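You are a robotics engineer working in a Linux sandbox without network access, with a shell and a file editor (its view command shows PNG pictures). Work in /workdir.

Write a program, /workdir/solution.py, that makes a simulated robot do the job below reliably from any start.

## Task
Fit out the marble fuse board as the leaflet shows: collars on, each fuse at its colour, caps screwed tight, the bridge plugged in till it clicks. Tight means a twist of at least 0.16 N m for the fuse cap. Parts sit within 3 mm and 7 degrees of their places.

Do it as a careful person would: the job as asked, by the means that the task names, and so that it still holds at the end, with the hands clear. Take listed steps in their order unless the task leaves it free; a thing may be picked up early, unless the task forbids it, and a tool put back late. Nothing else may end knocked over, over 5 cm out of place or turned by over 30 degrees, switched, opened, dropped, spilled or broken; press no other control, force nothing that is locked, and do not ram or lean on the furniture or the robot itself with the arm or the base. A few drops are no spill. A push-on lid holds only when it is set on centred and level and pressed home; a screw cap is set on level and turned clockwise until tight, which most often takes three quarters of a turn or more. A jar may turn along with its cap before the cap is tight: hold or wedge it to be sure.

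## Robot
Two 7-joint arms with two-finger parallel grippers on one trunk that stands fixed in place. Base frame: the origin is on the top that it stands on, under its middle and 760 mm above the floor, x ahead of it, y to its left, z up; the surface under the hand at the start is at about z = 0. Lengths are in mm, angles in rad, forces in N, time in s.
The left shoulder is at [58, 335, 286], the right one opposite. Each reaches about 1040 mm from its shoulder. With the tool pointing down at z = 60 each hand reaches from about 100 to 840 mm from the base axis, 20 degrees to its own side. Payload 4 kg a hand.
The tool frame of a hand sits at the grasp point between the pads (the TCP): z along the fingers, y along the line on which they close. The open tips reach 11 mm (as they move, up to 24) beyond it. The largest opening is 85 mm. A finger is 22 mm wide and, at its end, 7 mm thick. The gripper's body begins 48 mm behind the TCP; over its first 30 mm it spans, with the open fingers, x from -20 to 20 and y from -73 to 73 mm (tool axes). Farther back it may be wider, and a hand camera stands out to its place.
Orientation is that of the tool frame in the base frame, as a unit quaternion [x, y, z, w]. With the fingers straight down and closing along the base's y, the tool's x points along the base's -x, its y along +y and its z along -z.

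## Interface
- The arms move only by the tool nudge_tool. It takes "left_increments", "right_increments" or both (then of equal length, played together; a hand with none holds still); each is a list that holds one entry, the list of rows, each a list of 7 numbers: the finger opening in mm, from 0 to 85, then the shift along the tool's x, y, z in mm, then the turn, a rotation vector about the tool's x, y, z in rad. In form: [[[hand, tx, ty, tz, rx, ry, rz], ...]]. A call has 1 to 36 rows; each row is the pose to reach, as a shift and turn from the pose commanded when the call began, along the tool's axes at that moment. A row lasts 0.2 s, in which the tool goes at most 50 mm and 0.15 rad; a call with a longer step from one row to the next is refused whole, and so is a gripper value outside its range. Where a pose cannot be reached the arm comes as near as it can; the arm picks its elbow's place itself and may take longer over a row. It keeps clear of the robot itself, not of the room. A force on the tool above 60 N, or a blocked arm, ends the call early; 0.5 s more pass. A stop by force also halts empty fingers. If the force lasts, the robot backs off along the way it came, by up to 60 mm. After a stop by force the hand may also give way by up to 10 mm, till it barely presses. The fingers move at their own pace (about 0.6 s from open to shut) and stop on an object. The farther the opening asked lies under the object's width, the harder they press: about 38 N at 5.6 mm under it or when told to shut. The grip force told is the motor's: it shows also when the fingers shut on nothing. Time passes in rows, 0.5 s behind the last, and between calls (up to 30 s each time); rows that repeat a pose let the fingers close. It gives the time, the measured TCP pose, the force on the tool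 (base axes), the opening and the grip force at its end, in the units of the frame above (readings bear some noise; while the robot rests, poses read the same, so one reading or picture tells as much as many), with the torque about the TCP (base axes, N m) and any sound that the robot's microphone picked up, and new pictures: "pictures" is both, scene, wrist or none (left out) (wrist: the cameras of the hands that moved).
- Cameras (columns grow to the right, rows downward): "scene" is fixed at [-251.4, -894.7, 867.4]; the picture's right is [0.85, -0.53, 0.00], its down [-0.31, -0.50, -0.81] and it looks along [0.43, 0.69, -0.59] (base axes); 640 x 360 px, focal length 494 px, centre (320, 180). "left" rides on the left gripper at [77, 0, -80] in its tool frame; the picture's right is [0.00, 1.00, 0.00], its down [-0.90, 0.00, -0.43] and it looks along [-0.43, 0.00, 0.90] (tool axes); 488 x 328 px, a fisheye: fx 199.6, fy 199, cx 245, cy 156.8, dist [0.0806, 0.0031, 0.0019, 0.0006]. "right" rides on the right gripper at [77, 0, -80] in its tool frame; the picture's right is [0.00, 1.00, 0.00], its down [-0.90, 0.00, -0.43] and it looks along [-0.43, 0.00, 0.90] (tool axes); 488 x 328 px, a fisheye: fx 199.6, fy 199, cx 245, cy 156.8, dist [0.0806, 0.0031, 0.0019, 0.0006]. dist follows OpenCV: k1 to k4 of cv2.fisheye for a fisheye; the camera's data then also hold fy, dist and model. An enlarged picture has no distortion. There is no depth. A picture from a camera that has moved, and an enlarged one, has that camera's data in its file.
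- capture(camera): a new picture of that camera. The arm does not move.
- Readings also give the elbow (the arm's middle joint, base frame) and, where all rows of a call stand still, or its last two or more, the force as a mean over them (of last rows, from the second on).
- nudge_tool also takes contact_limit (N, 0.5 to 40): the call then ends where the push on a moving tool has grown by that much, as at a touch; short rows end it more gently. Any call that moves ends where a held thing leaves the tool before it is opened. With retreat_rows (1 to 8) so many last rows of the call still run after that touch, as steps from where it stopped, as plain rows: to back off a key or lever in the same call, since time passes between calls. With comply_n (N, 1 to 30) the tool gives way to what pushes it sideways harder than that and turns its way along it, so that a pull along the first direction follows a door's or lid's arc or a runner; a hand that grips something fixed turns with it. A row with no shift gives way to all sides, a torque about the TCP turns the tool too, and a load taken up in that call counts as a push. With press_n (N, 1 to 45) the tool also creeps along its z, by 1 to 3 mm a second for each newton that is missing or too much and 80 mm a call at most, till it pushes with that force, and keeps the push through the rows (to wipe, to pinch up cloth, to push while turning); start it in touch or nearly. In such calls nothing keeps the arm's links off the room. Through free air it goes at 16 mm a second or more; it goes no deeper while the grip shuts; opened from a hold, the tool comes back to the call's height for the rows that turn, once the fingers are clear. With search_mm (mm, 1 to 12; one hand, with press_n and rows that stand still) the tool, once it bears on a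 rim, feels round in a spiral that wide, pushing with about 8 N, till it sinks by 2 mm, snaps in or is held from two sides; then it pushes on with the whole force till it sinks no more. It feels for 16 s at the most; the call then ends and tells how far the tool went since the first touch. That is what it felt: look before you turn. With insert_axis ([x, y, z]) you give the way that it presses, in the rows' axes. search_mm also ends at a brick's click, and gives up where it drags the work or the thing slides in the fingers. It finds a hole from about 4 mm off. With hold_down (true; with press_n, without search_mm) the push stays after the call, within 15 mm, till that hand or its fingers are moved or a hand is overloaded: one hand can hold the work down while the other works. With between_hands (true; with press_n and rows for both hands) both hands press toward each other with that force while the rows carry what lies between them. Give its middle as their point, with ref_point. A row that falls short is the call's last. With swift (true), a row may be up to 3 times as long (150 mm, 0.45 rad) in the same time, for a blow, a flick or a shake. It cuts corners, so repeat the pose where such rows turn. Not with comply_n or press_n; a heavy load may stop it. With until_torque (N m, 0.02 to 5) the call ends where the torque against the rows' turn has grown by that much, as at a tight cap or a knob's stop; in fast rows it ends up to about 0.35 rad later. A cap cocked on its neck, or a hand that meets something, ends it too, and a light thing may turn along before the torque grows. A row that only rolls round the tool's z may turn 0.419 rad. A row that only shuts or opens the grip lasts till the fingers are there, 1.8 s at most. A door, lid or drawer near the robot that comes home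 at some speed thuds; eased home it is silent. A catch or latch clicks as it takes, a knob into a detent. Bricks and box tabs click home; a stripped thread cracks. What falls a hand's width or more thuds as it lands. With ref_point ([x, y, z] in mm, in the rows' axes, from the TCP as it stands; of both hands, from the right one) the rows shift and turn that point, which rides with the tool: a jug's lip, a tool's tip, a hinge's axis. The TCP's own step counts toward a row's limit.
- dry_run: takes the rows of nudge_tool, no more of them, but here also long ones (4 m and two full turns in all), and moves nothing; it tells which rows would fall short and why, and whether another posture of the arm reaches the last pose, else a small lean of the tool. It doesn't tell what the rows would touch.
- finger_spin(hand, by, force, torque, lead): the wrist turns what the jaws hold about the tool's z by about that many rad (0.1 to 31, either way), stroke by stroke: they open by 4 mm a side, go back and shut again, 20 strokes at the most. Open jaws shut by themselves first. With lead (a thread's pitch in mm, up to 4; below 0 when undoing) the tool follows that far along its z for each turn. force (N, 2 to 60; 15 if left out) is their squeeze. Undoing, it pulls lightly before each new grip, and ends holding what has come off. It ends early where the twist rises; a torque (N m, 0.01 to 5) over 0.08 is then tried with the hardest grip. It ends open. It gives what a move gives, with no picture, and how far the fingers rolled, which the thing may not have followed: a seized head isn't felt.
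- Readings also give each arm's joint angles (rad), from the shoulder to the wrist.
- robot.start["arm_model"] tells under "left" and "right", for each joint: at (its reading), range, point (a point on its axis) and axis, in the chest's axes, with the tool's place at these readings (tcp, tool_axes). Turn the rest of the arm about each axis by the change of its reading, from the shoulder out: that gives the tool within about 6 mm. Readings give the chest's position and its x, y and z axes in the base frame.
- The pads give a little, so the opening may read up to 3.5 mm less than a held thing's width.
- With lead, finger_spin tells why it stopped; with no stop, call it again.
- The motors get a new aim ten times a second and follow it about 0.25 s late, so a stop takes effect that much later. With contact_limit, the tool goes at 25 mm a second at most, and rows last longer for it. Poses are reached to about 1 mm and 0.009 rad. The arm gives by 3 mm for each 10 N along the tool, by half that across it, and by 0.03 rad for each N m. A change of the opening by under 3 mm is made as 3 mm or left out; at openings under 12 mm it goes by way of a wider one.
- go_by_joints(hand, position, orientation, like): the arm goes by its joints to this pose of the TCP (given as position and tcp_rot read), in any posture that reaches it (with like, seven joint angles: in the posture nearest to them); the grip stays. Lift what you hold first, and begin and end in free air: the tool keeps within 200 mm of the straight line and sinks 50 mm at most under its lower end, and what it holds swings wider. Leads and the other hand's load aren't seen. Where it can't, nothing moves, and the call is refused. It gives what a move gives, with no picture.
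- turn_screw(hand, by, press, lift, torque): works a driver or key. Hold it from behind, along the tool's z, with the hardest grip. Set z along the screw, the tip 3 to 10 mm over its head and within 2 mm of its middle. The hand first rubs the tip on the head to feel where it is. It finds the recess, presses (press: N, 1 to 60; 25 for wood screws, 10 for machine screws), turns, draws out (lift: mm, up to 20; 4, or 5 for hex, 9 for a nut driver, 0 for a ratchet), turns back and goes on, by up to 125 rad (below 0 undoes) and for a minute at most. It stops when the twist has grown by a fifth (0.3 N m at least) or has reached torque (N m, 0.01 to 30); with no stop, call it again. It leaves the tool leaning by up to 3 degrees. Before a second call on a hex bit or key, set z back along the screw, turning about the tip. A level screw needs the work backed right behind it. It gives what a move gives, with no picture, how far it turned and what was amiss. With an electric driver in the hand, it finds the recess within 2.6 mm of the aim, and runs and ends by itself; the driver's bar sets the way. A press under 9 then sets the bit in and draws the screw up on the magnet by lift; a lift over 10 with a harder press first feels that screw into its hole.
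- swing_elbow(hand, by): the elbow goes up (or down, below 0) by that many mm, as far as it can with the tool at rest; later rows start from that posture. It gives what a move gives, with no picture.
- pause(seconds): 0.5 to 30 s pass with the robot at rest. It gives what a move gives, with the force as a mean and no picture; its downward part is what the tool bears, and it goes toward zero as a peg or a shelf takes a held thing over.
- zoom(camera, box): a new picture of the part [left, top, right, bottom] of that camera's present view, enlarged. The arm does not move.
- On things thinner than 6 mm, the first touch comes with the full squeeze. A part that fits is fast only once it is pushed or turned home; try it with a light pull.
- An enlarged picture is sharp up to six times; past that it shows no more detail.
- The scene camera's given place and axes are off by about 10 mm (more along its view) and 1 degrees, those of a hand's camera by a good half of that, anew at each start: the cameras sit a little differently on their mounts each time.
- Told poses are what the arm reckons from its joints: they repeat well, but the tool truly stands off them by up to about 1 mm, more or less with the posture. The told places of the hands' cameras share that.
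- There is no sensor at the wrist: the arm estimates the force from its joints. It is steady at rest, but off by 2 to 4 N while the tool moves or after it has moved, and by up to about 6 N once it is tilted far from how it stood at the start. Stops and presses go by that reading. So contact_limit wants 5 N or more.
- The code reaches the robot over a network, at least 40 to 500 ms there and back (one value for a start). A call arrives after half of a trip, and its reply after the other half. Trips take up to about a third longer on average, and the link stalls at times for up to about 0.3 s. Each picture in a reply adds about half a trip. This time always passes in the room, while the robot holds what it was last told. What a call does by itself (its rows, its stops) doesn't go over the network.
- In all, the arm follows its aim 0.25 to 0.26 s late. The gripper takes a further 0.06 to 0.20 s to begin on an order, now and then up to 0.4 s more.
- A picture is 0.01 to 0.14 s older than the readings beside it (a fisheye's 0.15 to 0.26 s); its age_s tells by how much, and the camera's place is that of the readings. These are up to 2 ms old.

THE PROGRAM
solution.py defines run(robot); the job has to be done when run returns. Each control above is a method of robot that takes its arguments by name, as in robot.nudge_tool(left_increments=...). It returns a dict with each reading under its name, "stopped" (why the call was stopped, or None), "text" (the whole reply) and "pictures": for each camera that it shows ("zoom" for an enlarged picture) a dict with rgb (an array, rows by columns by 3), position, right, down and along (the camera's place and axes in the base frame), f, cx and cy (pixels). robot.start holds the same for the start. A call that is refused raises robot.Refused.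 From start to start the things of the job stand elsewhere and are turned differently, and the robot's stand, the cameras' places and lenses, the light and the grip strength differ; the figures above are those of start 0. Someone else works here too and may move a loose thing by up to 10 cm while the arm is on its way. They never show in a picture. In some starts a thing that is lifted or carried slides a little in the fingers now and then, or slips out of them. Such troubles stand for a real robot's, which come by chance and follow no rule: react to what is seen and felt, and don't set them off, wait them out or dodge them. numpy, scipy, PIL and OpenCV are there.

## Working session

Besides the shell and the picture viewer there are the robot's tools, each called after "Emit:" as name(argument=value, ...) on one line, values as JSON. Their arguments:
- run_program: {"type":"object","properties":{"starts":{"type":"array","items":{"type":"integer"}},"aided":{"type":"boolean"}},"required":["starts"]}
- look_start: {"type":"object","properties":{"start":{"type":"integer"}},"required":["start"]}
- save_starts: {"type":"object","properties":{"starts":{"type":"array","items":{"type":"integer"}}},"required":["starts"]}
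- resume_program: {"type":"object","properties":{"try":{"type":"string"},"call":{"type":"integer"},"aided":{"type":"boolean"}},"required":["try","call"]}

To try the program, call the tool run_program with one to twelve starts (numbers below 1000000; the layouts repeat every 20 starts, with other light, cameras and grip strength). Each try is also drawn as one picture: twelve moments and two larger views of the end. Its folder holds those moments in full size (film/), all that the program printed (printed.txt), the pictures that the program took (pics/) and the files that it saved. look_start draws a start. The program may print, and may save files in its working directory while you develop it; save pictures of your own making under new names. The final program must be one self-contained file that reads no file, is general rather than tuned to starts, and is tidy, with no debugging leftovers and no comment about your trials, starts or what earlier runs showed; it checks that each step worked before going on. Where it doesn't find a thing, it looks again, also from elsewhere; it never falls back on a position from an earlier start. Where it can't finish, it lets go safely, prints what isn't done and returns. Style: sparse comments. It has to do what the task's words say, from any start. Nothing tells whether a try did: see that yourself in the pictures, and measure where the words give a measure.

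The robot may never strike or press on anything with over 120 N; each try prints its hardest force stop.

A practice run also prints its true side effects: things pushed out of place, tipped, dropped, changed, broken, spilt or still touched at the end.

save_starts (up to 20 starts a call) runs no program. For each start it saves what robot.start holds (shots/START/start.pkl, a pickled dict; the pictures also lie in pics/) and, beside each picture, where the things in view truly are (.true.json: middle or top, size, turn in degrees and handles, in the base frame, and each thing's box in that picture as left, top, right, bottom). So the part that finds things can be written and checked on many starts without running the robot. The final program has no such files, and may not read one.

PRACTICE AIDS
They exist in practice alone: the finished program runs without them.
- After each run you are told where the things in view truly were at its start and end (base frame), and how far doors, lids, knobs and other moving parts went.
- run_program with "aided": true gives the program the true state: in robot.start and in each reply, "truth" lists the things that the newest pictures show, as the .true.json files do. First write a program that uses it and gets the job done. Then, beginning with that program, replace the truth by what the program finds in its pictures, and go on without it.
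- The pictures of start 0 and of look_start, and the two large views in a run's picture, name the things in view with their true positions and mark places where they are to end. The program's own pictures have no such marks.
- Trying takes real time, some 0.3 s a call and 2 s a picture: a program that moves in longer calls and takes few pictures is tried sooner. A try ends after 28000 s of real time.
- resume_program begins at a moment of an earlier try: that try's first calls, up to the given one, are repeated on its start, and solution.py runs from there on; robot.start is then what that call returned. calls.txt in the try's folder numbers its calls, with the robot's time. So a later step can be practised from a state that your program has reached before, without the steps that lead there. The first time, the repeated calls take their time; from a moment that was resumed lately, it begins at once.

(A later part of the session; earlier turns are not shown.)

```bash
cd /workdir; cat src/f_plan.py; cat src/b_things.py
```

```text
# ---------------------------------------------------------------- planning

SIDE = {'left': 1, 'right': -1}
SWIVELS = np.array([0.45, 0.1, 0.75, -0.3])
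LEANS = (0.0, 0.18, 0.32, 0.45, 0.58, -0.2, -0.38)
STEEPEST = np.cos(0.66)

# Things of unknown height stand beyond the free ground: how far out the hand and wrist may be, by their height.
HEIGHTS, LEEWAY = (0, 200, 330, 331), (-30, -20, 60, 999)
SHELL = np.r_[hand_model(60).edges[::5, :3], Solid(*[tube(DARK, (z - 60, z), 52) for z in (-170, -280)], pitch=25).edges[:, :3]]

# The widths that the jaws can close on; then, for each way in, the tool's pitch from the part's top,
# the height at which it aims, and how far the finger tips go past that.
QUARTER = np.pi / 2
GRIPS = {
    'collar': ((50,), ((0, 3.5, 0), (QUARTER, 9, 12), (-QUARTER, 9, 12))),
    'fuse': ((22,), ((0, 33.5, 0), (QUARTER, 19, 8.5), (-QUARTER, 19, 8.5), (np.pi, 28, 0))),
    'cap': ((38,), ((0, 14, 0), (QUARTER, 20, 14), (-QUARTER, 20, 14), (np.pi, 26, 0))),
    'bridge': ((18, 40), ((0, 22, 0), (QUARTER, 27, 6), (-QUARTER, 27, 6), (np.pi, 32, 0))),
}


@dataclasses.dataclass
class Grip:
    """The tool's pose in a part's frame, and the openings before and after closing."""
    pose: np.ndarray
    width: float
    opening: float
    cost: float


def grips(kind, spare, shallow):
    widths, ways = GRIPS[kind.split()[-1]]
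    for (k, width), (pitch, height, past), lean in itertools.product(enumerate(widths), ways, LEANS):
        pose = turn(Z * k * QUARTER) @ shift(z=height) @ downward(0, pitch) @ shift(z=past - 11 * abs(np.sin(lean)) - shallow)
        cost = (0.7 if lean > 0 else 1.6) * lean ** 2 + 0.4 * abs(lean) + 0.2 * k + 0.12 * shallow + 0.05 * (17 - spare)
        yield Grip(pose @ turn(Y * lean) @ shift(z=-tip_reach(width)), width, width + spare, cost)


def spins(kind):
    """The turns about its axis that leave a part as it is."""
    count = 2 if kind == 'bridge' else 24
    return np.array([turn(Z * 2 * np.pi * k / count) for k in range(count)])


def from_top(hold):
    return hold[2, 2] < -STEEPEST


def clearance(points, things):
    """Least distance of each set of points from the table and the things, as far as it is under 14."""
    gaps = np.minimum(points[..., 2], 14)
    low = points[..., 2] < 115
    places, least = points[low], gaps[low]
    for solid, pose in things:
        near = np.flatnonzero(np.all(np.abs(places[:, :2] - apply(pose, solid.middle)[:2]) < solid.radius + 14, 1))
        least[near] = np.minimum(least[near], solid.distance(apply(inv(pose), places[near])))
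    gaps[low] = least
    return gaps.min(-1)


def least_gap(points, others):
    squares = np.sum(points ** 2, -1)[..., None] - 2 * points @ others.T + np.sum(others ** 2, -1)
    return np.sqrt(np.maximum(squares.min((-1, -2)), 0))


def squeeze(gap, least, enough):
    """A cost that grows as the gap narrows, and is infinite under the least."""
    return np.where(gap < least, np.inf, 2 * (np.maximum(enough - gap, 0) / (enough - least)) ** 2)


def effort(q_a, q_b):
    return 0.14 * np.abs(q_a - q_b).max(-1)


class Planner:
    """Chooses among poses of a hand by reach, by room and by the way there."""

    def __init__(self, rig, scene):
        self.rig, self.scene, self.shunned = rig, scene, []
        self.posts = np.array([(*arm.shoulder[:2], z) for arm in rig.arms.values() for z in range(0, 330, 40)]
                              + [(0, 0, z) for z in range(0, 800, 40)], float)
        self.homes = {}
        for hand in HANDS:
            poses = [shift(250, 620 * SIDE[hand], 450) @ downward(yaw * SIDE[hand], 0.15) for yaw in (0.3, 0.0, -0.3)]
            self.homes[hand] = self.best(hand, poses, alone=True, start=0.0)

    def straying(self, poses):
        points = apply(poses, SHELL)
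        return 0.08 * np.maximum(0, self.scene.beyond(points) - np.interp(points[..., 2], HEIGHTS, LEEWAY)).max(-1)

    def lifting(self, path):
        """How much higher a path must run to pass over what may stand beyond the free ground, without dips."""
        points = apply(path, SHELL)
        lift = np.maximum(0, np.interp(self.scene.beyond(points), LEEWAY, HEIGHTS) - points[..., 2]).max(-1)
        lift = ndimage.maximum_filter1d(lift, 5)
        return np.minimum(np.maximum.accumulate(lift), np.maximum.accumulate(lift[::-1])[::-1])

    def rate(self, hand, poses, openings=(85,), but=None, alone=False):
        """Costs and joint angles, for each pose and each place of the elbow."""
        arm, poses = self.rig.arms[hand], np.array(poses)
        cost, q = np.full((len(poses), len(SWIVELS)), np.inf), np.zeros((len(poses), len(SWIVELS), 7))
        span = norm(poses[:, :3, 3] - arm.hand * poses[:, :3, 2] - arm.shoulder, axis=1)
        live = np.flatnonzero((span > 245) & (span < arm.upper + arm.fore - 10))
        if not len(live):
            return cost, q
        points = apply(poses[live], np.concatenate([hand_model(round(o)).edges[k % 2::2, :3] for k, o in enumerate(openings)]))
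        things = self.scene.things(but)
        own = squeeze(clearance(points + 6 * Z, things), 1.5, 11) + self.straying(poses[live])
        own += np.where(clearance(points, things) < 1.2, np.inf, 0)
        own += squeeze(least_gap(points[:, ::3], self.posts) - LIMB, 8, 45)
        for pose in (pose for h, pose in self.shunned if h == hand):
            far, angle = apart(pose, poses[live])
            own += 2.0 * ((far < 25) & (angle < 0.3))
        live, own = live[own < 50], own[own < 50]
        if not len(live):
            return cost, q
        swivels = np.tile(SWIVELS * SIDE[hand], len(live))
        found, reached = arm.solve(np.repeat(poses[live], len(SWIVELS), 0), swivels)
        others = self.posts[norm(self.posts[:, :2] - arm.shoulder[:2], axis=1) > 1]
        if not alone:
            others = np.r_[others, self.rig.arms[OTHER[hand]].bones(self.homes[OTHER[hand]].q[None])[0]]
        posture = squeeze(arm.room(found) * reached, 0.1, 0.45) + squeeze(least_gap(arm.bones(found), others) - 2 * LIMB, 5, 60)
        cost[live] = own[:, None] + posture.reshape(len(live), -1) + 0.9 * (SWIVELS - SWIVELS[0]) ** 2
        q[live] = found.reshape(len(live), -1, 7)
        return cost, q

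    def best(self, hand, poses, extra=0.0, start=1.0, **options):
        cost, q = self.rate(hand, poses, **options)
        cost = cost + np.reshape(extra, (-1, 1)) + start * effort(q, self.rig.joints(hand))
        k, s = np.unravel_index(cost.argmin(), cost.shape)
        return Stance(hand, np.array(poses[k]), q[k, s], cost[k, s])

    def route(self, stance, level):
        """Poses and joint angles of a way on which the joints turn about evenly, the hand and its load above the level."""
        rig, hand, arm, share = self.rig, stance.hand, self.rig.arms[stance.hand], np.linspace(0, 1, 31)[:, None]
        now, q = rig.pose(hand), rig.joints(hand)
        seeds = q + share * (stance.q - q)
        path = arm.forward(seeds)[2]
        straight = now[:3, 3] + share * (stance.pose[:3, 3] - now[:3, 3])
        bow = path[:, :3, 3] - path[0, :3, 3] - share * (path[-1, :3, 3] - path[0, :3, 3])
        bow[:, 2] = np.maximum(bow[:, 2], 0)
        path[0], path[-1], seeds, ways = now, stance.pose, np.array([q, *seeds, stance.q]), []
        for width in (1.0, 0.7, 0.4, 0.1):
            path[:, :3, 3] = straight + width * bow
            path[:, 2, 3] += np.maximum(0, level - rig.lowest(hand, path))
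            lift = self.lifting(path)
            poses = np.array([now, *[shift(z=z) @ pose for z, pose in zip(lift, path)], path[-1]])
            joints, reached = arm.solve(poses, arm.swivel(seeds), seeds)
            stuck = np.mean(~reached | (arm.room(joints) < 0.02))
            tight = max(0, LIMB + 15 - least_gap(apply(poses, SHELL[::3]), self.posts).min())
            ways.append((lift.max() - 100 * width + 3000 * stuck + 10 * tight, poses, joints))
            if ways[-1][0] < 30 - 100 * width:
                break
        return min(ways, key=lambda way: way[0])[1:]

    def overlook(self, hand, spot, far, yaws):
        """A stance with the camera that far above the spot, and the fingers out of its way."""
        mount, poses = self.rig.cameras[hand].mount, []
        for yaw in yaws:
            tool = downward(yaw, 0.42)
            sight = (tool @ mount)[:3, :3] @ unit(np.array([0, -0.14, 1]))
            poses.append(shift(*(np.r_[spot[:2], 0] - far * sight - (tool @ mount)[:3, 3])) @ tool)
        return self.best(hand, poses)

    def setting(self, hand, kind, hold, width, seat, start=1.0):
        """The stance in which a held part is at its seat."""
        return self.best(hand, seat @ spins(kind) @ inv(hold), openings=(width, width + 10), start=start)

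    def taking(self, part, seat):
        """The stance and grip in which to take a loose part, so that it can be brought to the seat."""
        hands = sorted(HANDS, key=lambda hand: norm(part.middle - self.rig.arms[hand].shoulder))
        best = None
        for (spare, shallow), hand in itertools.product(((17, 0), (10, 0), (12, 4), (12, 8)), hands):
            found = self.takings(hand, part, seat, list(grips(part.kind, spare, shallow)))
            if found and (best is None or found[0].cost < best[0].cost):
                best = found
            if best and best[0].cost < (3.0 if from_top(inv(best[1].pose)) else 6.0) + 0.4 * (17 - spare + shallow):
                break
        return best

    def takings(self, hand, part, seat, choices):
        found, direct, turns = [], [], spins(part.kind)
        for grip in choices:
            poses = part.pose @ turns @ grip.pose
            poses = poses[(poses[:, 2, 2] < -STEEPEST) & (np.abs(poses[:, 2, 1]) < np.abs(poses[:, 2, 1]).min() + 0.25)]
            if len(poses):
                cost, q = self.rate(hand, poses, (grip.opening, grip.width), but=part)
                cost += grip.cost + 3 * poses[:, 2, 1:2] ** 2 + effort(q, self.rig.joints(hand))
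                if np.isfinite(cost.min()):
                    direct.append((cost.min(), grip, poses, cost, q))
        for least, grip, poses, cost, q in sorted(direct, key=lambda d: d[0])[:4]:
            if found and least > min(f[0].cost for f in found) - 0.2:
                break
            if from_top(inv(grip.pose)):
                then, then_q = self.rate(hand, seat @ turns @ grip.pose, (grip.width, grip.width + 10))
                cost = cost + (then.ravel() + effort(q[:, :, None], then_q.reshape(-1, 7))).min(-1)
            else:
                k, s = np.unravel_index(cost.argmin(), cost.shape)
                meeting = self.meeting(hand, part.kind, inv(grip.pose), grip.width, seat, q[k, s])
                cost = cost + (1 + meeting[0].cost if meeting else np.inf)
            k, s = np.unravel_index(cost.argmin(), cost.shape)
            if np.isfinite(cost[k, s]):
                found.append((Stance(hand, poses[k], q[k, s], cost[k, s]), grip))
        return min(found, key=lambda f: f[0].cost, default=None)

    def second_grips(self, taker, kind, hold, width, seat):
        """The grips from the top in which the other hand can take over a held part and set it."""
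        given = np.concatenate([hand_model(round(w)).edges[:, :3] for w in (width, width + 12)])
        found = []
        for grip in (g for shallow in (0, 5) for g in grips(kind, 14, shallow) if from_top(inv(g.pose))):
            poses = hold @ spins(kind) @ grip.pose
            poses = poses[np.abs(poses[:, 1, 1]) < 0.14]
            costs = []
            for pose in poses:
                gap = min(hand_model(round(w)).distance(apply(inv(pose), given)).min() for w in (grip.width, grip.opening))
                costs.append(grip.cost + squeeze(gap, 2.5, 12))
            found += [(cost, grip, inv(hold) @ pose) for cost, pose in zip(costs, poses) if np.isfinite(cost)]
        setting, kept = {}, []
        for cost, grip, pose in sorted(found, key=lambda f: f[0])[:12]:
            if id(grip) not in setting:
                setting[id(grip)] = self.setting(taker, kind, inv(grip.pose), grip.width, seat, start=0.0)
            stance = setting[id(grip)]
            if np.isfinite(stance.cost):
                kept.append((Grip(pose, grip.width, grip.opening, cost + stance.cost), stance))
        return sorted(kept, key=lambda k: k[0].cost)[:4]

    def meeting(self, giver, kind, hold, width, seat, start):
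        """The giver's stance, the taker's stance and its grip, for passing a part from hand to hand."""
        taker, best = OTHER[giver], None
        leans = np.array([turn(Z * yaw) @ turn(Y * pitch) for yaw in (0, -0.35, 0.35) for pitch in (0, -0.4, 0.4, -0.8, 0.8)])
        for grip, setting in self.second_grips(taker, kind, hold, width, seat):
            a, b = inv(hold)[:3, 2], grip.pose[:3, 2]
            across = unit(b - a) * SIDE[giver]
            ahead = unit(np.cross(a + b + 0.05 * inv(hold)[:3, 0], across))
            level = np.eye(4)
            level[:3, :3] = ahead, across, np.cross(ahead, across)
            parts = np.concatenate([shift(x, 0, 215) @ leans @ level @ shift(*-MODELS[kind].middle) for x in (290, 340, 390)])
            give, give_q = self.rate(giver, parts @ inv(hold), (width,), alone=True)
            take, take_q = self.rate(taker, parts @ grip.pose, (grip.opening,), alone=True)
            give += effort(give_q, start)
            take += effort(take_q, self.homes[taker].q) + effort(take_q, setting.q)
            cost = give.min(1) + take.min(1) + grip.cost
            k = cost.argmin()
            if np.isfinite(cost[k]) and (best is None or cost[k] < best[0].cost):
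                best = (Stance(giver, parts[k] @ inv(hold), give_q[k, give[k].argmin()], cost[k]),
                        Stance(taker, parts[k] @ grip.pose, take_q[k, take[k].argmin()], cost[k]), grip)
        return best

    def turning(self, pose, hand):
        """A stance with the tool upright in the pose, of a hand that can roll all the way round there."""
        poses, found = pose @ spins('cap'), []
        for other in HANDS:
            cost = np.sort(self.rate(other, poses, (48,))[0][:, 0])[:14].mean()
            found.append((cost + 0.7 * (other != hand), other))
        return self.best(min(found)[1], poses, openings=(48,))


SOCKETS = {'green': (-68.0, -14.0), 'red': (0.0, -14.0), 'blue': (68.0, -14.0)}
PAINT = {'green': GREEN, 'red': RED, 'blue': BLUE}
PLUG = (66.0, 49.0)


def board_model():
    pieces = [box(WHITE, (-107, 107), (-75, 75), (0, 20), bevel=3),
              box(WHITE, (-93, 6), (39, 59), (20, 33)),
              box(WHITE, (PLUG[0] - 23, PLUG[0] + 23), (PLUG[1] - 12, PLUG[1] + 12), (20, 38))]
    pieces += [tube(BRASS, (33, 35.4), 3.4, at=(x, 49)) for x in range(-80, 0, 18)]
    pieces += [tube(DARK, (38, 38.1), 2.7, at=(PLUG[0] + x, PLUG[1])) for x in (-9.5, 9.5)]
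    for colour, (x, y) in SOCKETS.items():
        pieces += [box(PAINT[colour], (x - 28.9, x + 28.9), (-70, -46), (20, 20.2)),
                   box(WHITE, (x - 27.8, x + 27.8), (y - 27.8, y + 27.8), (20, 25.5)),
                   tube(WHITE, (25.5, 36), 26, at=(x, y)),
                   tube(BRASS, (36, 58.3), 17.3, bore=15.6, at=(x, y)),
                   tube(OTHER_STUFF, (36, 54), 15.5, at=(x, y))]
    return Solid(*pieces, pitch=3.0)


def fuse_model(paint):
    return Solid(tube(BRASS, (0, 6), 4), tube(WHITE, (6, 12), (6, 11)), tube(WHITE, (12, 24.7), 11),
                 tube(paint, (24.7, 44.5), 11.1), tube(WHITE, (44.5, 46.3), (11, 10.7)), tube(BRASS, (46.3, 50), 8.8),
                 tube(paint, (50, 50.1), 6), pitch=1.5)


BOARD = board_model()
PLATE = box(WOOD, (-75, 75), (-115, 115), (0, 10))
PLATES = (Solid(PLATE, box(WOOD, (25, 55), (-110, 110), (10, 32)), pitch=4.0),
          Solid(PLATE, box(WOOD, (28, 52), (-100, -50), (10, 26)), pitch=3.0))
MODELS = {
    'collar': Solid(*[tube(stuff, z, 24.8, bore=18.4) for stuff, z in ((DARK, (0, 1.7)), (GLOSS, (1.7, 16.3)), (DARK, (16.3, 18)))],
                    *[tube(SHEEN, (z, z + 0.05), 23.5, bore=19.4) for z in (-0.05, 18)]),
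    'cap': Solid(tube(BRASS, (0, 12.9), 15, bore=13), tube(WHITE, (12.9, 26.8), 18.75, bore=12.5),
                 tube(WHITE, (26.8, 36), (18.75, 17.35)), tube(GLASS, (36, 36.05), 5.7)),
    'bridge': Solid(box(DARK, (-19.8, 19.8), (-8.9, 8.9), (14.4, 42), bevel=2.3),
                    *[tube(BRASS, (0.3, 14.4), 2.2, at=(x, 0)) for x in (-9.5, 9.5)], pitch=1.5),
    **{colour + ' fuse': fuse_model(paint) for colour, paint in PAINT.items()},
}
KEY_STUFF = {'collar': DARK, 'bridge': DARK, 'cap': WHITE, **{c + ' fuse': paint for c, paint in PAINT.items()}}
ARM_BASE = Solid(tube(OTHER_STUFF, (0, 290), 56), pitch=12.0)


def tip_reach(opening):
    """How far the finger tips stand out beyond the TCP; the fingers swing on links."""
    return np.sqrt(57.15 ** 2 - (opening / 2 - 4.9) ** 2) - 32.04


@functools.lru_cache(maxsize=None)
def hand_model(opening):
    half, tip = opening / 2, tip_reach(opening)
    pieces = [box(DARK, (-20, 20), (-40, 40), (-85, -48)), box(DARK, (-48, 42), (-42, 42), (-140, -72)),
              box(DARK, (-45, 85), (-45, 45), (-170, -135)), box(DARK, (60, 102), (-25, 25), (-115, -70))]
    for side in (-1, 1):
        for x, y, z in ((11, (half, half + 7.5), (tip - 37.5, tip)),
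                        (10, (half + 7.5, half + 12), (tip - 37.5, tip - 16)),
                        (15, (half + 1, half + 24), (tip - 50, tip - 33)),
                        (20, (min(half, 20), min(half + 42, 73)), (-85, tip - 48))):
            pieces.append(box(DARK, (-x, x), sorted(side * v for v in y), z))
    return Solid(*pieces, pitch=7.0)
```

```bash
cd /workdir; cat dev/mock.py
```

```text
import sys,os,json,pickle,time,copy
os.environ['OMP_NUM_THREADS']=os.environ['OPENBLAS_NUM_THREADS']='1'
for n in 'a_head b_solid b_things b_colours c_see c_find d_arm e_rig f_plan g_job'.split():
    exec(compile(open(f'/workdir/src/{n}.py').read(),f'/workdir/src/{n}.py','exec'))
np.set_printoptions(suppress=True,precision=2,linewidth=170)
KIND={'socket collar':'collar','fuse cap':'cap','two pin bridge':'bridge','green fuse':'green fuse','red fuse':'red fuse','blue fuse':'blue fuse'}
def tone(l,r,b):
    g=l-(r+b)/3; return (np.exp(np.array([g+r,g,g+b])/100)-12)/200*np.array([185.,172,158])
RGB=np.array([tone(400,10,-10),tone(536,0,0),tone(480,24,-95),tone(365,12,-18),tone(484,-58,-47),tone(492,80,-21),tone(502,-42,46),tone(513,21,-36),tone(486,-24,-8),tone(470,0,0),tone(375,35,-70),tone(440,16,-14)])
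def dense(solid):
    pts=[solid.edges[:,:3]]
    for x,y,z0,z1,r0,r1,_,_ in solid.tubes:
        for s in np.linspace(0,1,int((z1-z0)/3)+2):
            a=np.arange(36)*np.pi/18; r=r0+s*(r1-r0); pts.append(np.c_[x+r*np.cos(a),y+r*np.sin(a),0*a+z0+s*(z1-z0)])
    for b in solid.boxes:
        g=np.stack(np.meshgrid(*[np.linspace(b[k],b[k+3],7) for k in range(3)]),-1).reshape(-1,3); pts.append(g)
    return np.concatenate(pts)
DENSE={k:dense(s) for k,s in MODELS.items()}
class Thing:
    def __init__(s,kind,pose): s.kind,s.pose,s.solid,s.by,s.slot,s.turned=kind,pose,MODELS[kind],{},None,0.
class Mock:
    class Refused(Exception): pass
    def __init__(s,layout,seed=0,slip=0.,mover=0.,shuffle=False,log=False):
        s.rng=np.random.default_rng(seed*20+layout); s.slip,s.mover,s.log=slip,mover,log
        s.start=pickle.load(open(f'/workdir/shots/{layout}/start.pkl','rb')); th={}
        for c in ['scene','right','left']:
            for t in json.load(open(f'/workdir/shots/{layout}/pics/000_{c}.true.json'))['things']: th[t['name'],tuple(t['centre'])]=t
        by={k[0]:t for k,t in th.items()}; flat=lambda t,d=0:shift(*t['centre'][:2])@turn(Z*np.radians(t['yaw']+d))
        x0,y0=np.array(by['coffee mill crank']['centre'][:2])-(340,-254) if 'coffee mill crank' in by else by['fuse rack']['centre'][:2]
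        s.board=flat(by['marble fuse board'])
        caps=np.mean([t['centre'] for k,t in th.items() if k[0]=='fuse cap'],0)
        s.plates=[(PLATES[0],flat(by['fuse rack'],90) if 'fuse rack' in by else shift(x0,y0)),(PLATES[1],flat(by['cap board'],90) if 'cap board' in by else shift(x0,y0-520))]
        L=flat(by['fuse board leaflet'],90) if 'fuse board leaflet' in by else shift(x0+320,-300)
        s.obst={'leaflet':(Solid(*[box(OTHER_STUFF,(-97+k*14,97),(-210,210),(k*33,k*33+34)) for k in range(8)],pitch=30),L),
            'mill':(Solid(box(OTHER_STUFF,(-70,70),(-40,100),(0,180)),box(OTHER_STUFF,(-25,25),(-40,40),(180,280)),pitch=30),shift(x0+340,y0-254)),
            'nut':(Solid(box(OTHER_STUFF,(30,375),(-45,45),(0,25)),box(OTHER_STUFF,(230,375),(-45,45),(0,59)),box(OTHER_STUFF,(305,375),(-15,15),(0,305)),pitch=30),shift(x0,y0+158)),
            'crisper':(Solid(box(OTHER_STUFF,(-35,365),(216,416),(0,173)),pitch=30),shift(x0,y0))}
        s.parts=[]
        for k,t in th.items():
            if k[0] not in KIND: continue
            kind=KIND[k[0]]; so=MODELS[kind]; tilt=np.radians(t['tilt'])
            if kind!='collar' and 1<tilt<2: tilt=np.pi/2
            if kind=='collar': tilt=0
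            p=Thing(kind,shift(*t['centre'])@turn(Z*np.radians(t['yaw']))@turn(X*tilt)@shift(0,0,-(so.high[2])/2)); s.parts.append(p)
            if kind=='collar' or tilt>.1: s.rest(p)
        assert len(s.parts)==10,len(s.parts)
        s.arms={h:Arm(s.start,h) for h in HANDS}; s.q={h:s.arms[h].at.copy() for h in HANDS}; s.w=dict.fromkeys(HANDS,85.); s.cmd={h:s.fk(h) for h in HANDS}
        s.mount={}
        for h in HANDS:
            T=shift(*s.start[h+'_position']); T[:3,:3]=Rotation.from_quat(s.start[h+'_tcp_rot']).as_matrix()
            s.mount[h]=inv(T)@camera_pose(s.start['pictures'][h])@nudged(np.eye(4),s.rng.normal(size=6)*[3.5,3.5,6,.006,.006,.003])
        s.need=s.rng.uniform(20,44); s.t=0; s.calls=0; s.gaps={}; s.notes=[]; s.cpu=0; s.mark=time.process_time(); s.pics=0; s.moved=False
        if shuffle:
            for p in s.parts:
                if s.rng.random()<shuffle: s.toss(p,p.pose[:3,3],70)
    def note(s,*a):
        s.notes.append(' '.join(map(str,a))); print('   [mock %.0f]'%s.t,*a)
    def fk(s,h): return s.arms[h].forward(s.q[h][None])[2][0]
    def solids(s,but=()): return [(BOARD,s.board),*s.plates,*[(p.solid,p.pose) for p in s.parts if p not in but]]
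    def rest(s,p):
        others=[(BOARD,s.board),*s.plates]; pts=apply(p.pose,DENSE[p.kind]); z=-pts[:,2].min()
        while clearance((pts+Z*(z+.3))[None],others)[0]<0.2: z+=1
        p.pose=shift(z=z)@p.pose
    def toss(s,p,at,far,keep=False):
        p.by={}; p.slot=None
        for k in range(400):
            xy=at[:2]+s.rng.normal(size=2)*(far*.5+k*.3); st=stances(p.kind); w=np.array([1/np.sum(np.abs(st[:,2,:3]-a[2,:3]).max(1)<.1) for a in st])
            if p.kind=='bridge': w*=np.where(np.abs(st[:,2,1])>.9,8,np.where(st[:,2,2]>.9,0,1))
            if 'fuse' in p.kind: w*=np.where(st[:,2,2]>.9,0,1)
            pose=shift(*xy)@turn(Z*s.rng.uniform(0,7))@st[s.rng.choice(len(st),p=w/w.sum())] if not keep else shift(*(xy-p.pose[:2,3]))@p.pose
            pts=apply(pose,DENSE[p.kind]); sc=Scene([]); sc.board=s.board; sc.plates=s.plates; g=sc.ground(pts)
            if np.ptp(g) or g[0]>15 or not 150<xy[0]<440: continue
            z=g[0]-pts[:,2].min()
            if clearance((pts+Z*(z+5))[None],s.solids([p])+list(s.obst.values()))[0]>4.5: p.pose=shift(z=z)@pose; return
        raise RuntimeError('toss')
    def ik(s,h,T,q):
        a=s.arms[h]; q=q.copy()
        for _ in range(14):
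            P,A,tool=a.forward(q[None]); e=np.r_[(T[:3,3]-tool[0,:3,3])/300,rotvec(T@inv(tool[0]))]
            if norm(e)<2e-4: return q,True
            J=np.c_[np.cross(A[0],tool[0,:3,3]-P[0])/300,A[0]].T; W=np.ones(7)
            for _ in range(2):
                d=W*(J.T@np.linalg.solve(J*W@J.T+1e-5*np.eye(6),e)); room=np.where(d>0,a.range[:,1]-q,q-a.range[:,0]); W=np.clip(room/.25,1e-4,1)**2
            q=np.clip(q+d/max(1,np.abs(d).max()/.2),*a.range.T)
        return q,norm(e)<.006
    def held(s,h): return [p for p in s.parts if h in p.by and p.slot is None]
    def floor(s,p):
        loc=inv(s.board)@p.pose
        if loc[2,2]<.98: return None
        for slot in SLOTS:
            off=norm(loc[:2,3]-slot.place)
            if slot.kind.split()[-1]==p.kind.split()[-1] and off<8 and not any(o.slot is slot for o in s.parts):
                if 'fuse' in p.kind and slot.kind!=p.kind: continue
                good=off<{'collar':2,'cap':2,'bridge':-1}.get(p.kind,3.5)
                return slot,(slot.rest if good or loc[2,3]<{'collar':57,'cap':72,'bridge':37}.get(p.kind,34) else {'collar':58.3,'cap':73,'bridge':38}.get(p.kind,36)),off
    def touching(s,h):
        T=s.fk(h); pts=apply(T,hand_model(round(s.w[h])).edges[:,:3]); own=[p for p in s.parts if h in p.by]; o=OTHER[h]
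        things=s.solids(own); hit=None
        if pts[:,2].min()<0: hit='table'
        for so,po in things:
            if norm(apply(po,so.middle)-T[:3,3])<so.radius+190 and pts[:,2].min()<apply(po,so.middle)[2]+min(so.radius,60):
                if so.distance(apply(inv(po),pts[(pts[:,2]<330)&(norm(pts-apply(po,so.middle),axis=1)<so.radius+2)])).min(initial=9)<-.2: hit='hand on %s'%([k for k,m in MODELS.items() if m is so] or so.radius)
        bones=s.arms[h].bones(s.q[h][None])[0]
        for name,(so,po) in s.obst.items():
            g=min(so.distance(apply(inv(po),pts[::3])).min(),so.distance(apply(inv(po),bones[:16])).min()-45); s.gaps[name]=min(s.gaps.get(name,999),g)
            if g<0: hit=name
        To=s.fk(o); ob=s.arms[o].bones(s.q[o][None])[0]
        s.gaps['arms']=min(s.gaps.get('arms',999),least_gap(bones[None,:15],ob)[0]-90,least_gap(ob[None,:15],bones)[0]-90)
        s.gaps['post']=min(s.gaps.get('post',999),least_gap(pts[None],np.array([(x,y,z) for x,y in((60,330),(60,-330),(0,0)) for z in range(0,330,20)],float))[0]-48)
        if norm(To[:3,3]-T[:3,3])<330:
            g=hand_model(round(s.w[o])).distance(apply(inv(To),pts)).min(); s.gaps['hands']=min(s.gaps.get('hands',999),g)
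            if g<0: hit='other hand'
        s.gaps['-swivel']=min(s.gaps.get('-swivel',0),-100*abs(s.arms[h].swivel(s.q[h])[0]))
        for p in s.held(h):
            f=s.floor(p); pp=apply(p.pose,DENSE[p.kind])
            if f:
                if p.pose[2,3]<f[1]-.1: hit='seat'
            elif clearance(pp[None],s.solids([p]))[0]<-.3 and p.pose[2,3]<=getattr(p,'lastz',-999)+1e-3 and not (getattr(p,'z0',None) is not None and norm(p.pose[:2,3]-p.z0[:2])<2.5 and p.pose[2,3]>p.z0[2]-.6): hit='load'
            p.lastz=p.pose[2,3]
        return hit
    def carry(s,h):
        for p in s.held(h):
            if len(p.by)==1: p.pose=s.fk(h)@p.by[h]
    def jaws(s,h,want):
        T=s.fk(h); own=[p for p in s.parts if h in p.by]
        if own and want<=s.w[h]+.5: return
        for p in own:
            del p.by[h]
            if not p.by and p.slot is None:
                f=s.floor(p)
                if f and f[1]==f[0].rest and (p.kind!='bridge' or p.pose[2,3]<27):
                    p.slot=f[0]; p.pose=s.board@f[0].seat(f[1])
                    if s.log: s.note('seated',f[0].name,'off %.1f'%f[2])
                else:
                    low=clearance(apply(p.pose,DENSE[p.kind])[None],s.solids([p]))[0]; s.note('let go of',p.kind,'gap %.0f'%low,p.pose[:3,3].round())
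                    if low>3 or abs(p.pose[2,:3]).max()<.97 or p.kind=='bridge' and p.pose[2,2]>.9 and p.pose[2,3]<11: s.toss(p,p.pose[:3,3],30)
            for o in p.by: p.by[o]=inv(s.fk(o))@p.pose
        if want<s.w[h]:
            for p in sorted(s.parts,key=lambda p:p.kind!='cap'):
                if norm(p.pose[:3,3]-T[:3,3])>110: continue
                loc=apply(inv(T)@p.pose,DENSE[p.kind]); tip=tip_reach(min(s.w[h],GRIPS[p.kind.split()[-1]][0][-1]))
                loc=loc[(np.abs(loc[:,0])<11)&(loc[:,2]<tip)&(loc[:,2]>tip-37)&(np.abs(loc[:,1])<s.w[h]/2+1)]
                if len(loc)>3 and np.ptp(loc[:,1])>want:
                    hold=inv(T)@p.pose
                    if p.slot is None and not p.by:
                        c=shift(*apply(hold,p.solid.middle)); ax=hold[:3,np.abs(hold[1,:3]).argmax()] if p.kind=='bridge' else np.cross(np.cross(hold[:3,2],Y),hold[:3,2])
                        hold=shift(y=-c[1,3])@nudged(c,np.r_[0,0,0,np.cross(unit(ax)*np.sign(ax[1]),Y)])@hold; p.pose=T@hold
                    elif p.slot is not None and s.log: s.note('regrip off',apply(hold,p.solid.middle)[:2].round(1))
                    p.z0=p.pose[:3,3].copy(); p.lastz=-999; p.by[h]=hold; s.w[h]=float(np.ptp(loc[:,1])); return
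        s.w[h]=want
    def reply(s,stopped=None,text=''):
        r={'stopped':stopped,'text':text,'t':s.t,'pictures':{}}
        for h in HANDS:
            T=s.fk(h); r.update({h+'_position':T[:3,3].round(1).tolist(),h+'_tcp_rot':Rotation.from_matrix(T[:3,:3]).as_quat().round(3).tolist(),h+'_joint angles':s.q[h].round(3).tolist(),h+'_width':s.w[h],h+'_force':[0,0,0],h+'_torque':[0,0,0]})
        s.mark=time.process_time(); return r
    def enter(s,name,dt):
        c=time.process_time()-s.mark; s.cpu+=c; s.t+=c+dt; s.calls+=1
        if s.log and name!='zoom': print('      %.1f'%s.t,name,'cpu %.1f'%c)
    def nudge_tool(s,left_increments=None,right_increments=None,contact_limit=None,press_n=None,search_mm=None,insert_axis=None,until_torque=None):
        R={h:np.array(r[0]) for h,r in zip(HANDS,(left_increments,right_increments)) if r}; n=len(next(iter(R.values())))
        s.enter('nudge %s %d %s'%(list(R),n,contact_limit or press_n or ''),.7)
        paths={}
        for h,r in R.items():
            assert len(r)==n and 1<=n<=36 and r[:,0].min()>=0 and r[:,0].max()<=85
            P=np.array([np.eye(4)]+[shift(*x[1:4])@turn(x[4:]) for x in r]); far,ang=apart(P[:-1],P[1:]); d=np.diff(np.r_[np.zeros((1,6)),r[:,1:]],axis=0)
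            if far.max()>50 or np.any(ang>np.where(np.abs(d[:,:5]).max(1)<1e-6,.419,.15)): raise s.Refused('step too long')
            paths[h]=s.cmd[h]@P
        if press_n:
            h=next(iter(R)); s.t+=4
            for p in s.held(h):
                f=s.floor(p)
                if f and f[2]<(search_mm or 0)+1:
                    goal=s.board@f[0].seat(f[0].rest); s.note('search',p.kind,'off %.1f'%f[2]); s.cmd[h]=shift(*(goal-p.pose)[:3,3])@s.fk(h); s.q[h]=s.ik(h,s.cmd[h],s.q[h])[0]; s.carry(h)
                    return s.reply('it sank and bears again')
            br=[p for p in s.parts if p.kind=='bridge'][0]
            if (inv(s.board)@br.pose)[2,3]<27 and norm((inv(s.board)@br.pose)[:2,3]-PLUG)<3 and norm((s.fk(h)-br.pose)[:2,3])<25 and press_n>s.need and not getattr(br,'tight',0):
                br.tight=True; return s.reply(None,'heard: snap')
            return s.reply()
        text=''
        for k in range(n):
            for h in R:
                w0=s.w[h]; s.jaws(h,R[h][k,0]); a,b=paths[h][k],paths[h][k+1]; far,ang=apart(a,b)
                s.t+=(max(.2,far/25 if contact_limit else 0)+.4*(abs(w0-s.w[h])>2 and far<.01))/len(R)
                if far<1e-6 and ang<1e-6: continue
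                m=int(np.ceil(max(far/(1. if contact_limit else 12),ang/.14)+1e-6)); d=inv(a)@b
                for j in range(1,m+1):
                    T=a@shift(*d[:3,3]*j/m)@turn(rotvec(d)*j/m); q0=s.q[h]; s.q[h],ok=s.ik(h,T,q0); s.carry(h); s.cmd[h]=T if ok else s.fk(h)
                    if not ok and not text: text='out of reach'; s.note('short',h,T[:3,3].round(),s.q[h])
                    for p in s.parts:
                        if h in p.by and p.slot is not None and p.kind=='cap':
                            p.turned=min(18.85,p.turned+rotvec(d)[2]/m); p.pose=s.board@p.slot.seat(59-11*p.turned/18.85)
                            if d[2,3]<-3: s.note('PULLS CAP')
                    hit=s.touching(h)
                    if hit:
                        s.q[h]=q0; s.carry(h); s.cmd[h]=s.fk(h)
                        if contact_limit:
                            if hit!='seat': s.note('touch',hit)
                            return s.reply('in row: the force on the tool changed by as much as was asked')
                        s.note('CRASH',h,hit,T[:3,3].round()); return s.reply('the force on the tool passed its limit')
                for p in s.held(h):
                    if len(p.by)==1 and far>15 and s.rng.random()<s.slip:
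                        if s.rng.random()<.5:
                            s.note('slips out',p.kind); s.toss(p,p.pose[:3,3],60); s.w[h]=0.; s.cmd[h]=s.fk(h); return s.reply('the held thing left the tool')
                        p.by[h]=inv(s.fk(h))@shift(z=-s.rng.uniform(1,4))@s.fk(h)@nudged(shift(z=15),np.r_[0,0,0,0,s.rng.normal()*.1,0])@p.by[h]; s.note('slides',p.kind)
                if s.mover and not s.moved and not s.held(h) and far>15:
                    near=[p for p in s.parts if p.slot is None and not p.by and norm(p.pose[:3,3]-s.fk(h)[:3,3])<130]
                    if near and s.rng.random()<s.mover: s.moved=True; p=min(near,key=lambda p:norm(p.pose[:3,3]-s.fk(h)[:3,3])); s.toss(p,p.pose[:3,3],100,True); s.note('moved',p.kind,p.pose[:3,3].round())
        return s.reply(None,text)
    def dry_run(s,left_increments=None,right_increments=None):
        s.enter('dry',.2); h='left' if left_increments else 'right'; q=s.q[h]; ok=True
        for x in np.array((left_increments or right_increments)[0]):
            q,o=s.ik(h,s.cmd[h]@shift(*x[1:4])@turn(x[4:]),q); ok&=o
        s.mark=time.process_time(); return {'text':'every row is in reach' if ok else 'hand would fall short'}
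    def go_by_joints(s,hand,position,orientation,like):
        T=shift(*position); T[:3,:3]=Rotation.from_quat(orientation).as_matrix(); q,ok=s.ik(hand,T,np.array(like)); q0=s.q[hand]
        s.enter('joints',np.abs(q-q0).max()/.33+.7); s.jt=getattr(s,'jt',0)+np.abs(q-q0).max()/.33+.7; s.swings=getattr(s,'swings',0)+1
        if s.log: s.note('go_by_joints',hand,'%.2f'%np.abs(q-q0).max())
        u=np.linspace(0,1,12)[:,None]; P=s.arms[hand].forward(q0+u*(q-q0))[2][:,:3,3]
        if not ok or norm(P-P[0]-u*(P[-1]-P[0]),axis=1).max()>200 or P[:,2].min()<min(P[0,2],P[-1,2])-50: s.note('refused joints',ok); s.mark=time.process_time(); raise s.Refused('no way')
        for u in np.linspace(0,1,int(np.abs(q-q0).max()/.05)+2):
            q1=s.q[hand]; s.q[hand]=q0+u*(q-q0); s.carry(hand); hit=s.touching(hand)
            if hit: s.note('CRASH joints',hit); s.q[hand]=q1; s.carry(hand); s.cmd[hand]=s.fk(hand); return s.reply('the arm was blocked')
        s.cmd[hand]=s.fk(hand); return s.reply()
    def finger_spin(s,hand,by,force,torque,lead):
        s.enter('spin',min(by,19)*5); s.jaws(hand,0); stop=None; q0=s.q[hand]; T=s.fk(hand); assert type(by) is float
        for a in np.linspace(-1.4,1.4,8):
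            s.q[hand]=q0.copy(); s.q[hand][6]+=a+(-np.sign(q0[6])*1.4 if abs(q0[6])>1.5 else 0); hit=s.touching(hand)
            if hit and 'cap' not in hit: s.note('CRASH spin',hit)
        s.q[hand]=s.ik(hand,T@shift(z=min(by,19)*.58),q0)[0]; s.cmd[hand]=s.fk(hand)
        for p in s.parts:
            if hand in p.by and p.slot is not None:
                if p.turned+by>=18.85: stop='the twist at the wrist rose to the torque asked for'; p.tight=True
                p.turned=min(18.85,p.turned+by); p.pose=s.board@p.slot.seat(59-11*p.turned/18.85)
        s.jaws(hand,56); return s.reply(stop)
    def zoom(s,camera,box):
        s.enter('zoom',.3); s.pics+=1; L=s.start['pictures'][camera]; b=np.array(box,float); assert b.min()>=0 and b[2]<=488 and b[3]<=328
        c=np.array([[b[0],(b[1]+b[3])/2],[b[2],(b[1]+b[3])/2],[(b[0]+b[2])/2,b[1]],[(b[0]+b[2])/2,b[3]]])-(L['cx'],L['cy']); r=norm(c,axis=1)/L['f']; t=r/(1+.08*r*r); u=unit(c)*np.tan(t)[:,None]
        lo,hi=u.min(0),u.max(0); f=488/(hi-lo).max(); cx,cy=244-(lo+hi)/2*f; N=330
        g=(np.stack(np.meshgrid(np.arange(N),np.arange(N)),-1).reshape(-1,2)+.5)*488/N; C=s.fk(camera)@s.mount[camera]
        rays=unit(np.c_[(g-(cx,cy))/f,np.ones(len(g))])@C[:3,:3].T
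        things=s.solids()+[(hand_model(round(s.w[h])),s.fk(h)) for h in HANDS]+list(s.obst.values())
        far,stuff,which=cast_all(things,C[:3,3],rays); stuff[which<0]=TABLE; far=np.where(which<0,-C[2,3]/np.minimum(rays[:,2],-1e-3),far)
        P=(C[:3,3]+far[:,None]*rays).reshape(N,N,3); nz=np.abs(unit(np.cross(np.gradient(P,axis=0),np.gradient(P,axis=1)))[...,2])
        im=RGB[stuff].reshape(N,N,3)*(.72+.28*cv2.medianBlur(nz.astype(np.float32),3))[...,None]
        blk=((stuff==WOOD).reshape(N,N)&(P[...,2]>10.5)); im[blk]*=(1,.88,.8)
        im=cv2.GaussianBlur(cv2.resize(im.astype(np.float32),(488,488)),(0,0),.7)+s.rng.normal(size=(488,488,3))*2
        im=np.clip(im,0,255).astype(np.uint8); s.mark=time.process_time()
        if s.log: cv2.imwrite('/workdir/pics/mock%03d.png'%s.pics,im[...,::-1])
        return {'pictures':{'zoom':dict(rgb=im,f=f,cx=cx,cy=cy)}}
    def report(s):
        ok=all(p.slot is not None and (p.kind not in('cap','bridge') or getattr(p,'tight',0)) for p in s.parts)
        print('RESULT',ok,'t %.0f cpu %.0f calls %d pics %d byjoints %d %.0fs'%(s.t,s.cpu,s.calls,s.pics,getattr(s,'swings',0),getattr(s,'jt',0)),{k:round(float(v)) for k,v in s.gaps.items()},flush=True)
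if __name__=='__main__':
    import faulthandler,signal; faulthandler.register(signal.SIGUSR1)
    opts=eval('dict(%s)'%(sys.argv[2] if len(sys.argv)>2 else ''))
    for layout in eval(sys.argv[1]):
        print('=== layout',layout,flush=True); m=Mock(layout,**opts)
        try: run(m)
        except Exception:
            import traceback; traceback.print_exc(file=sys.stdout)
        m.report()
```

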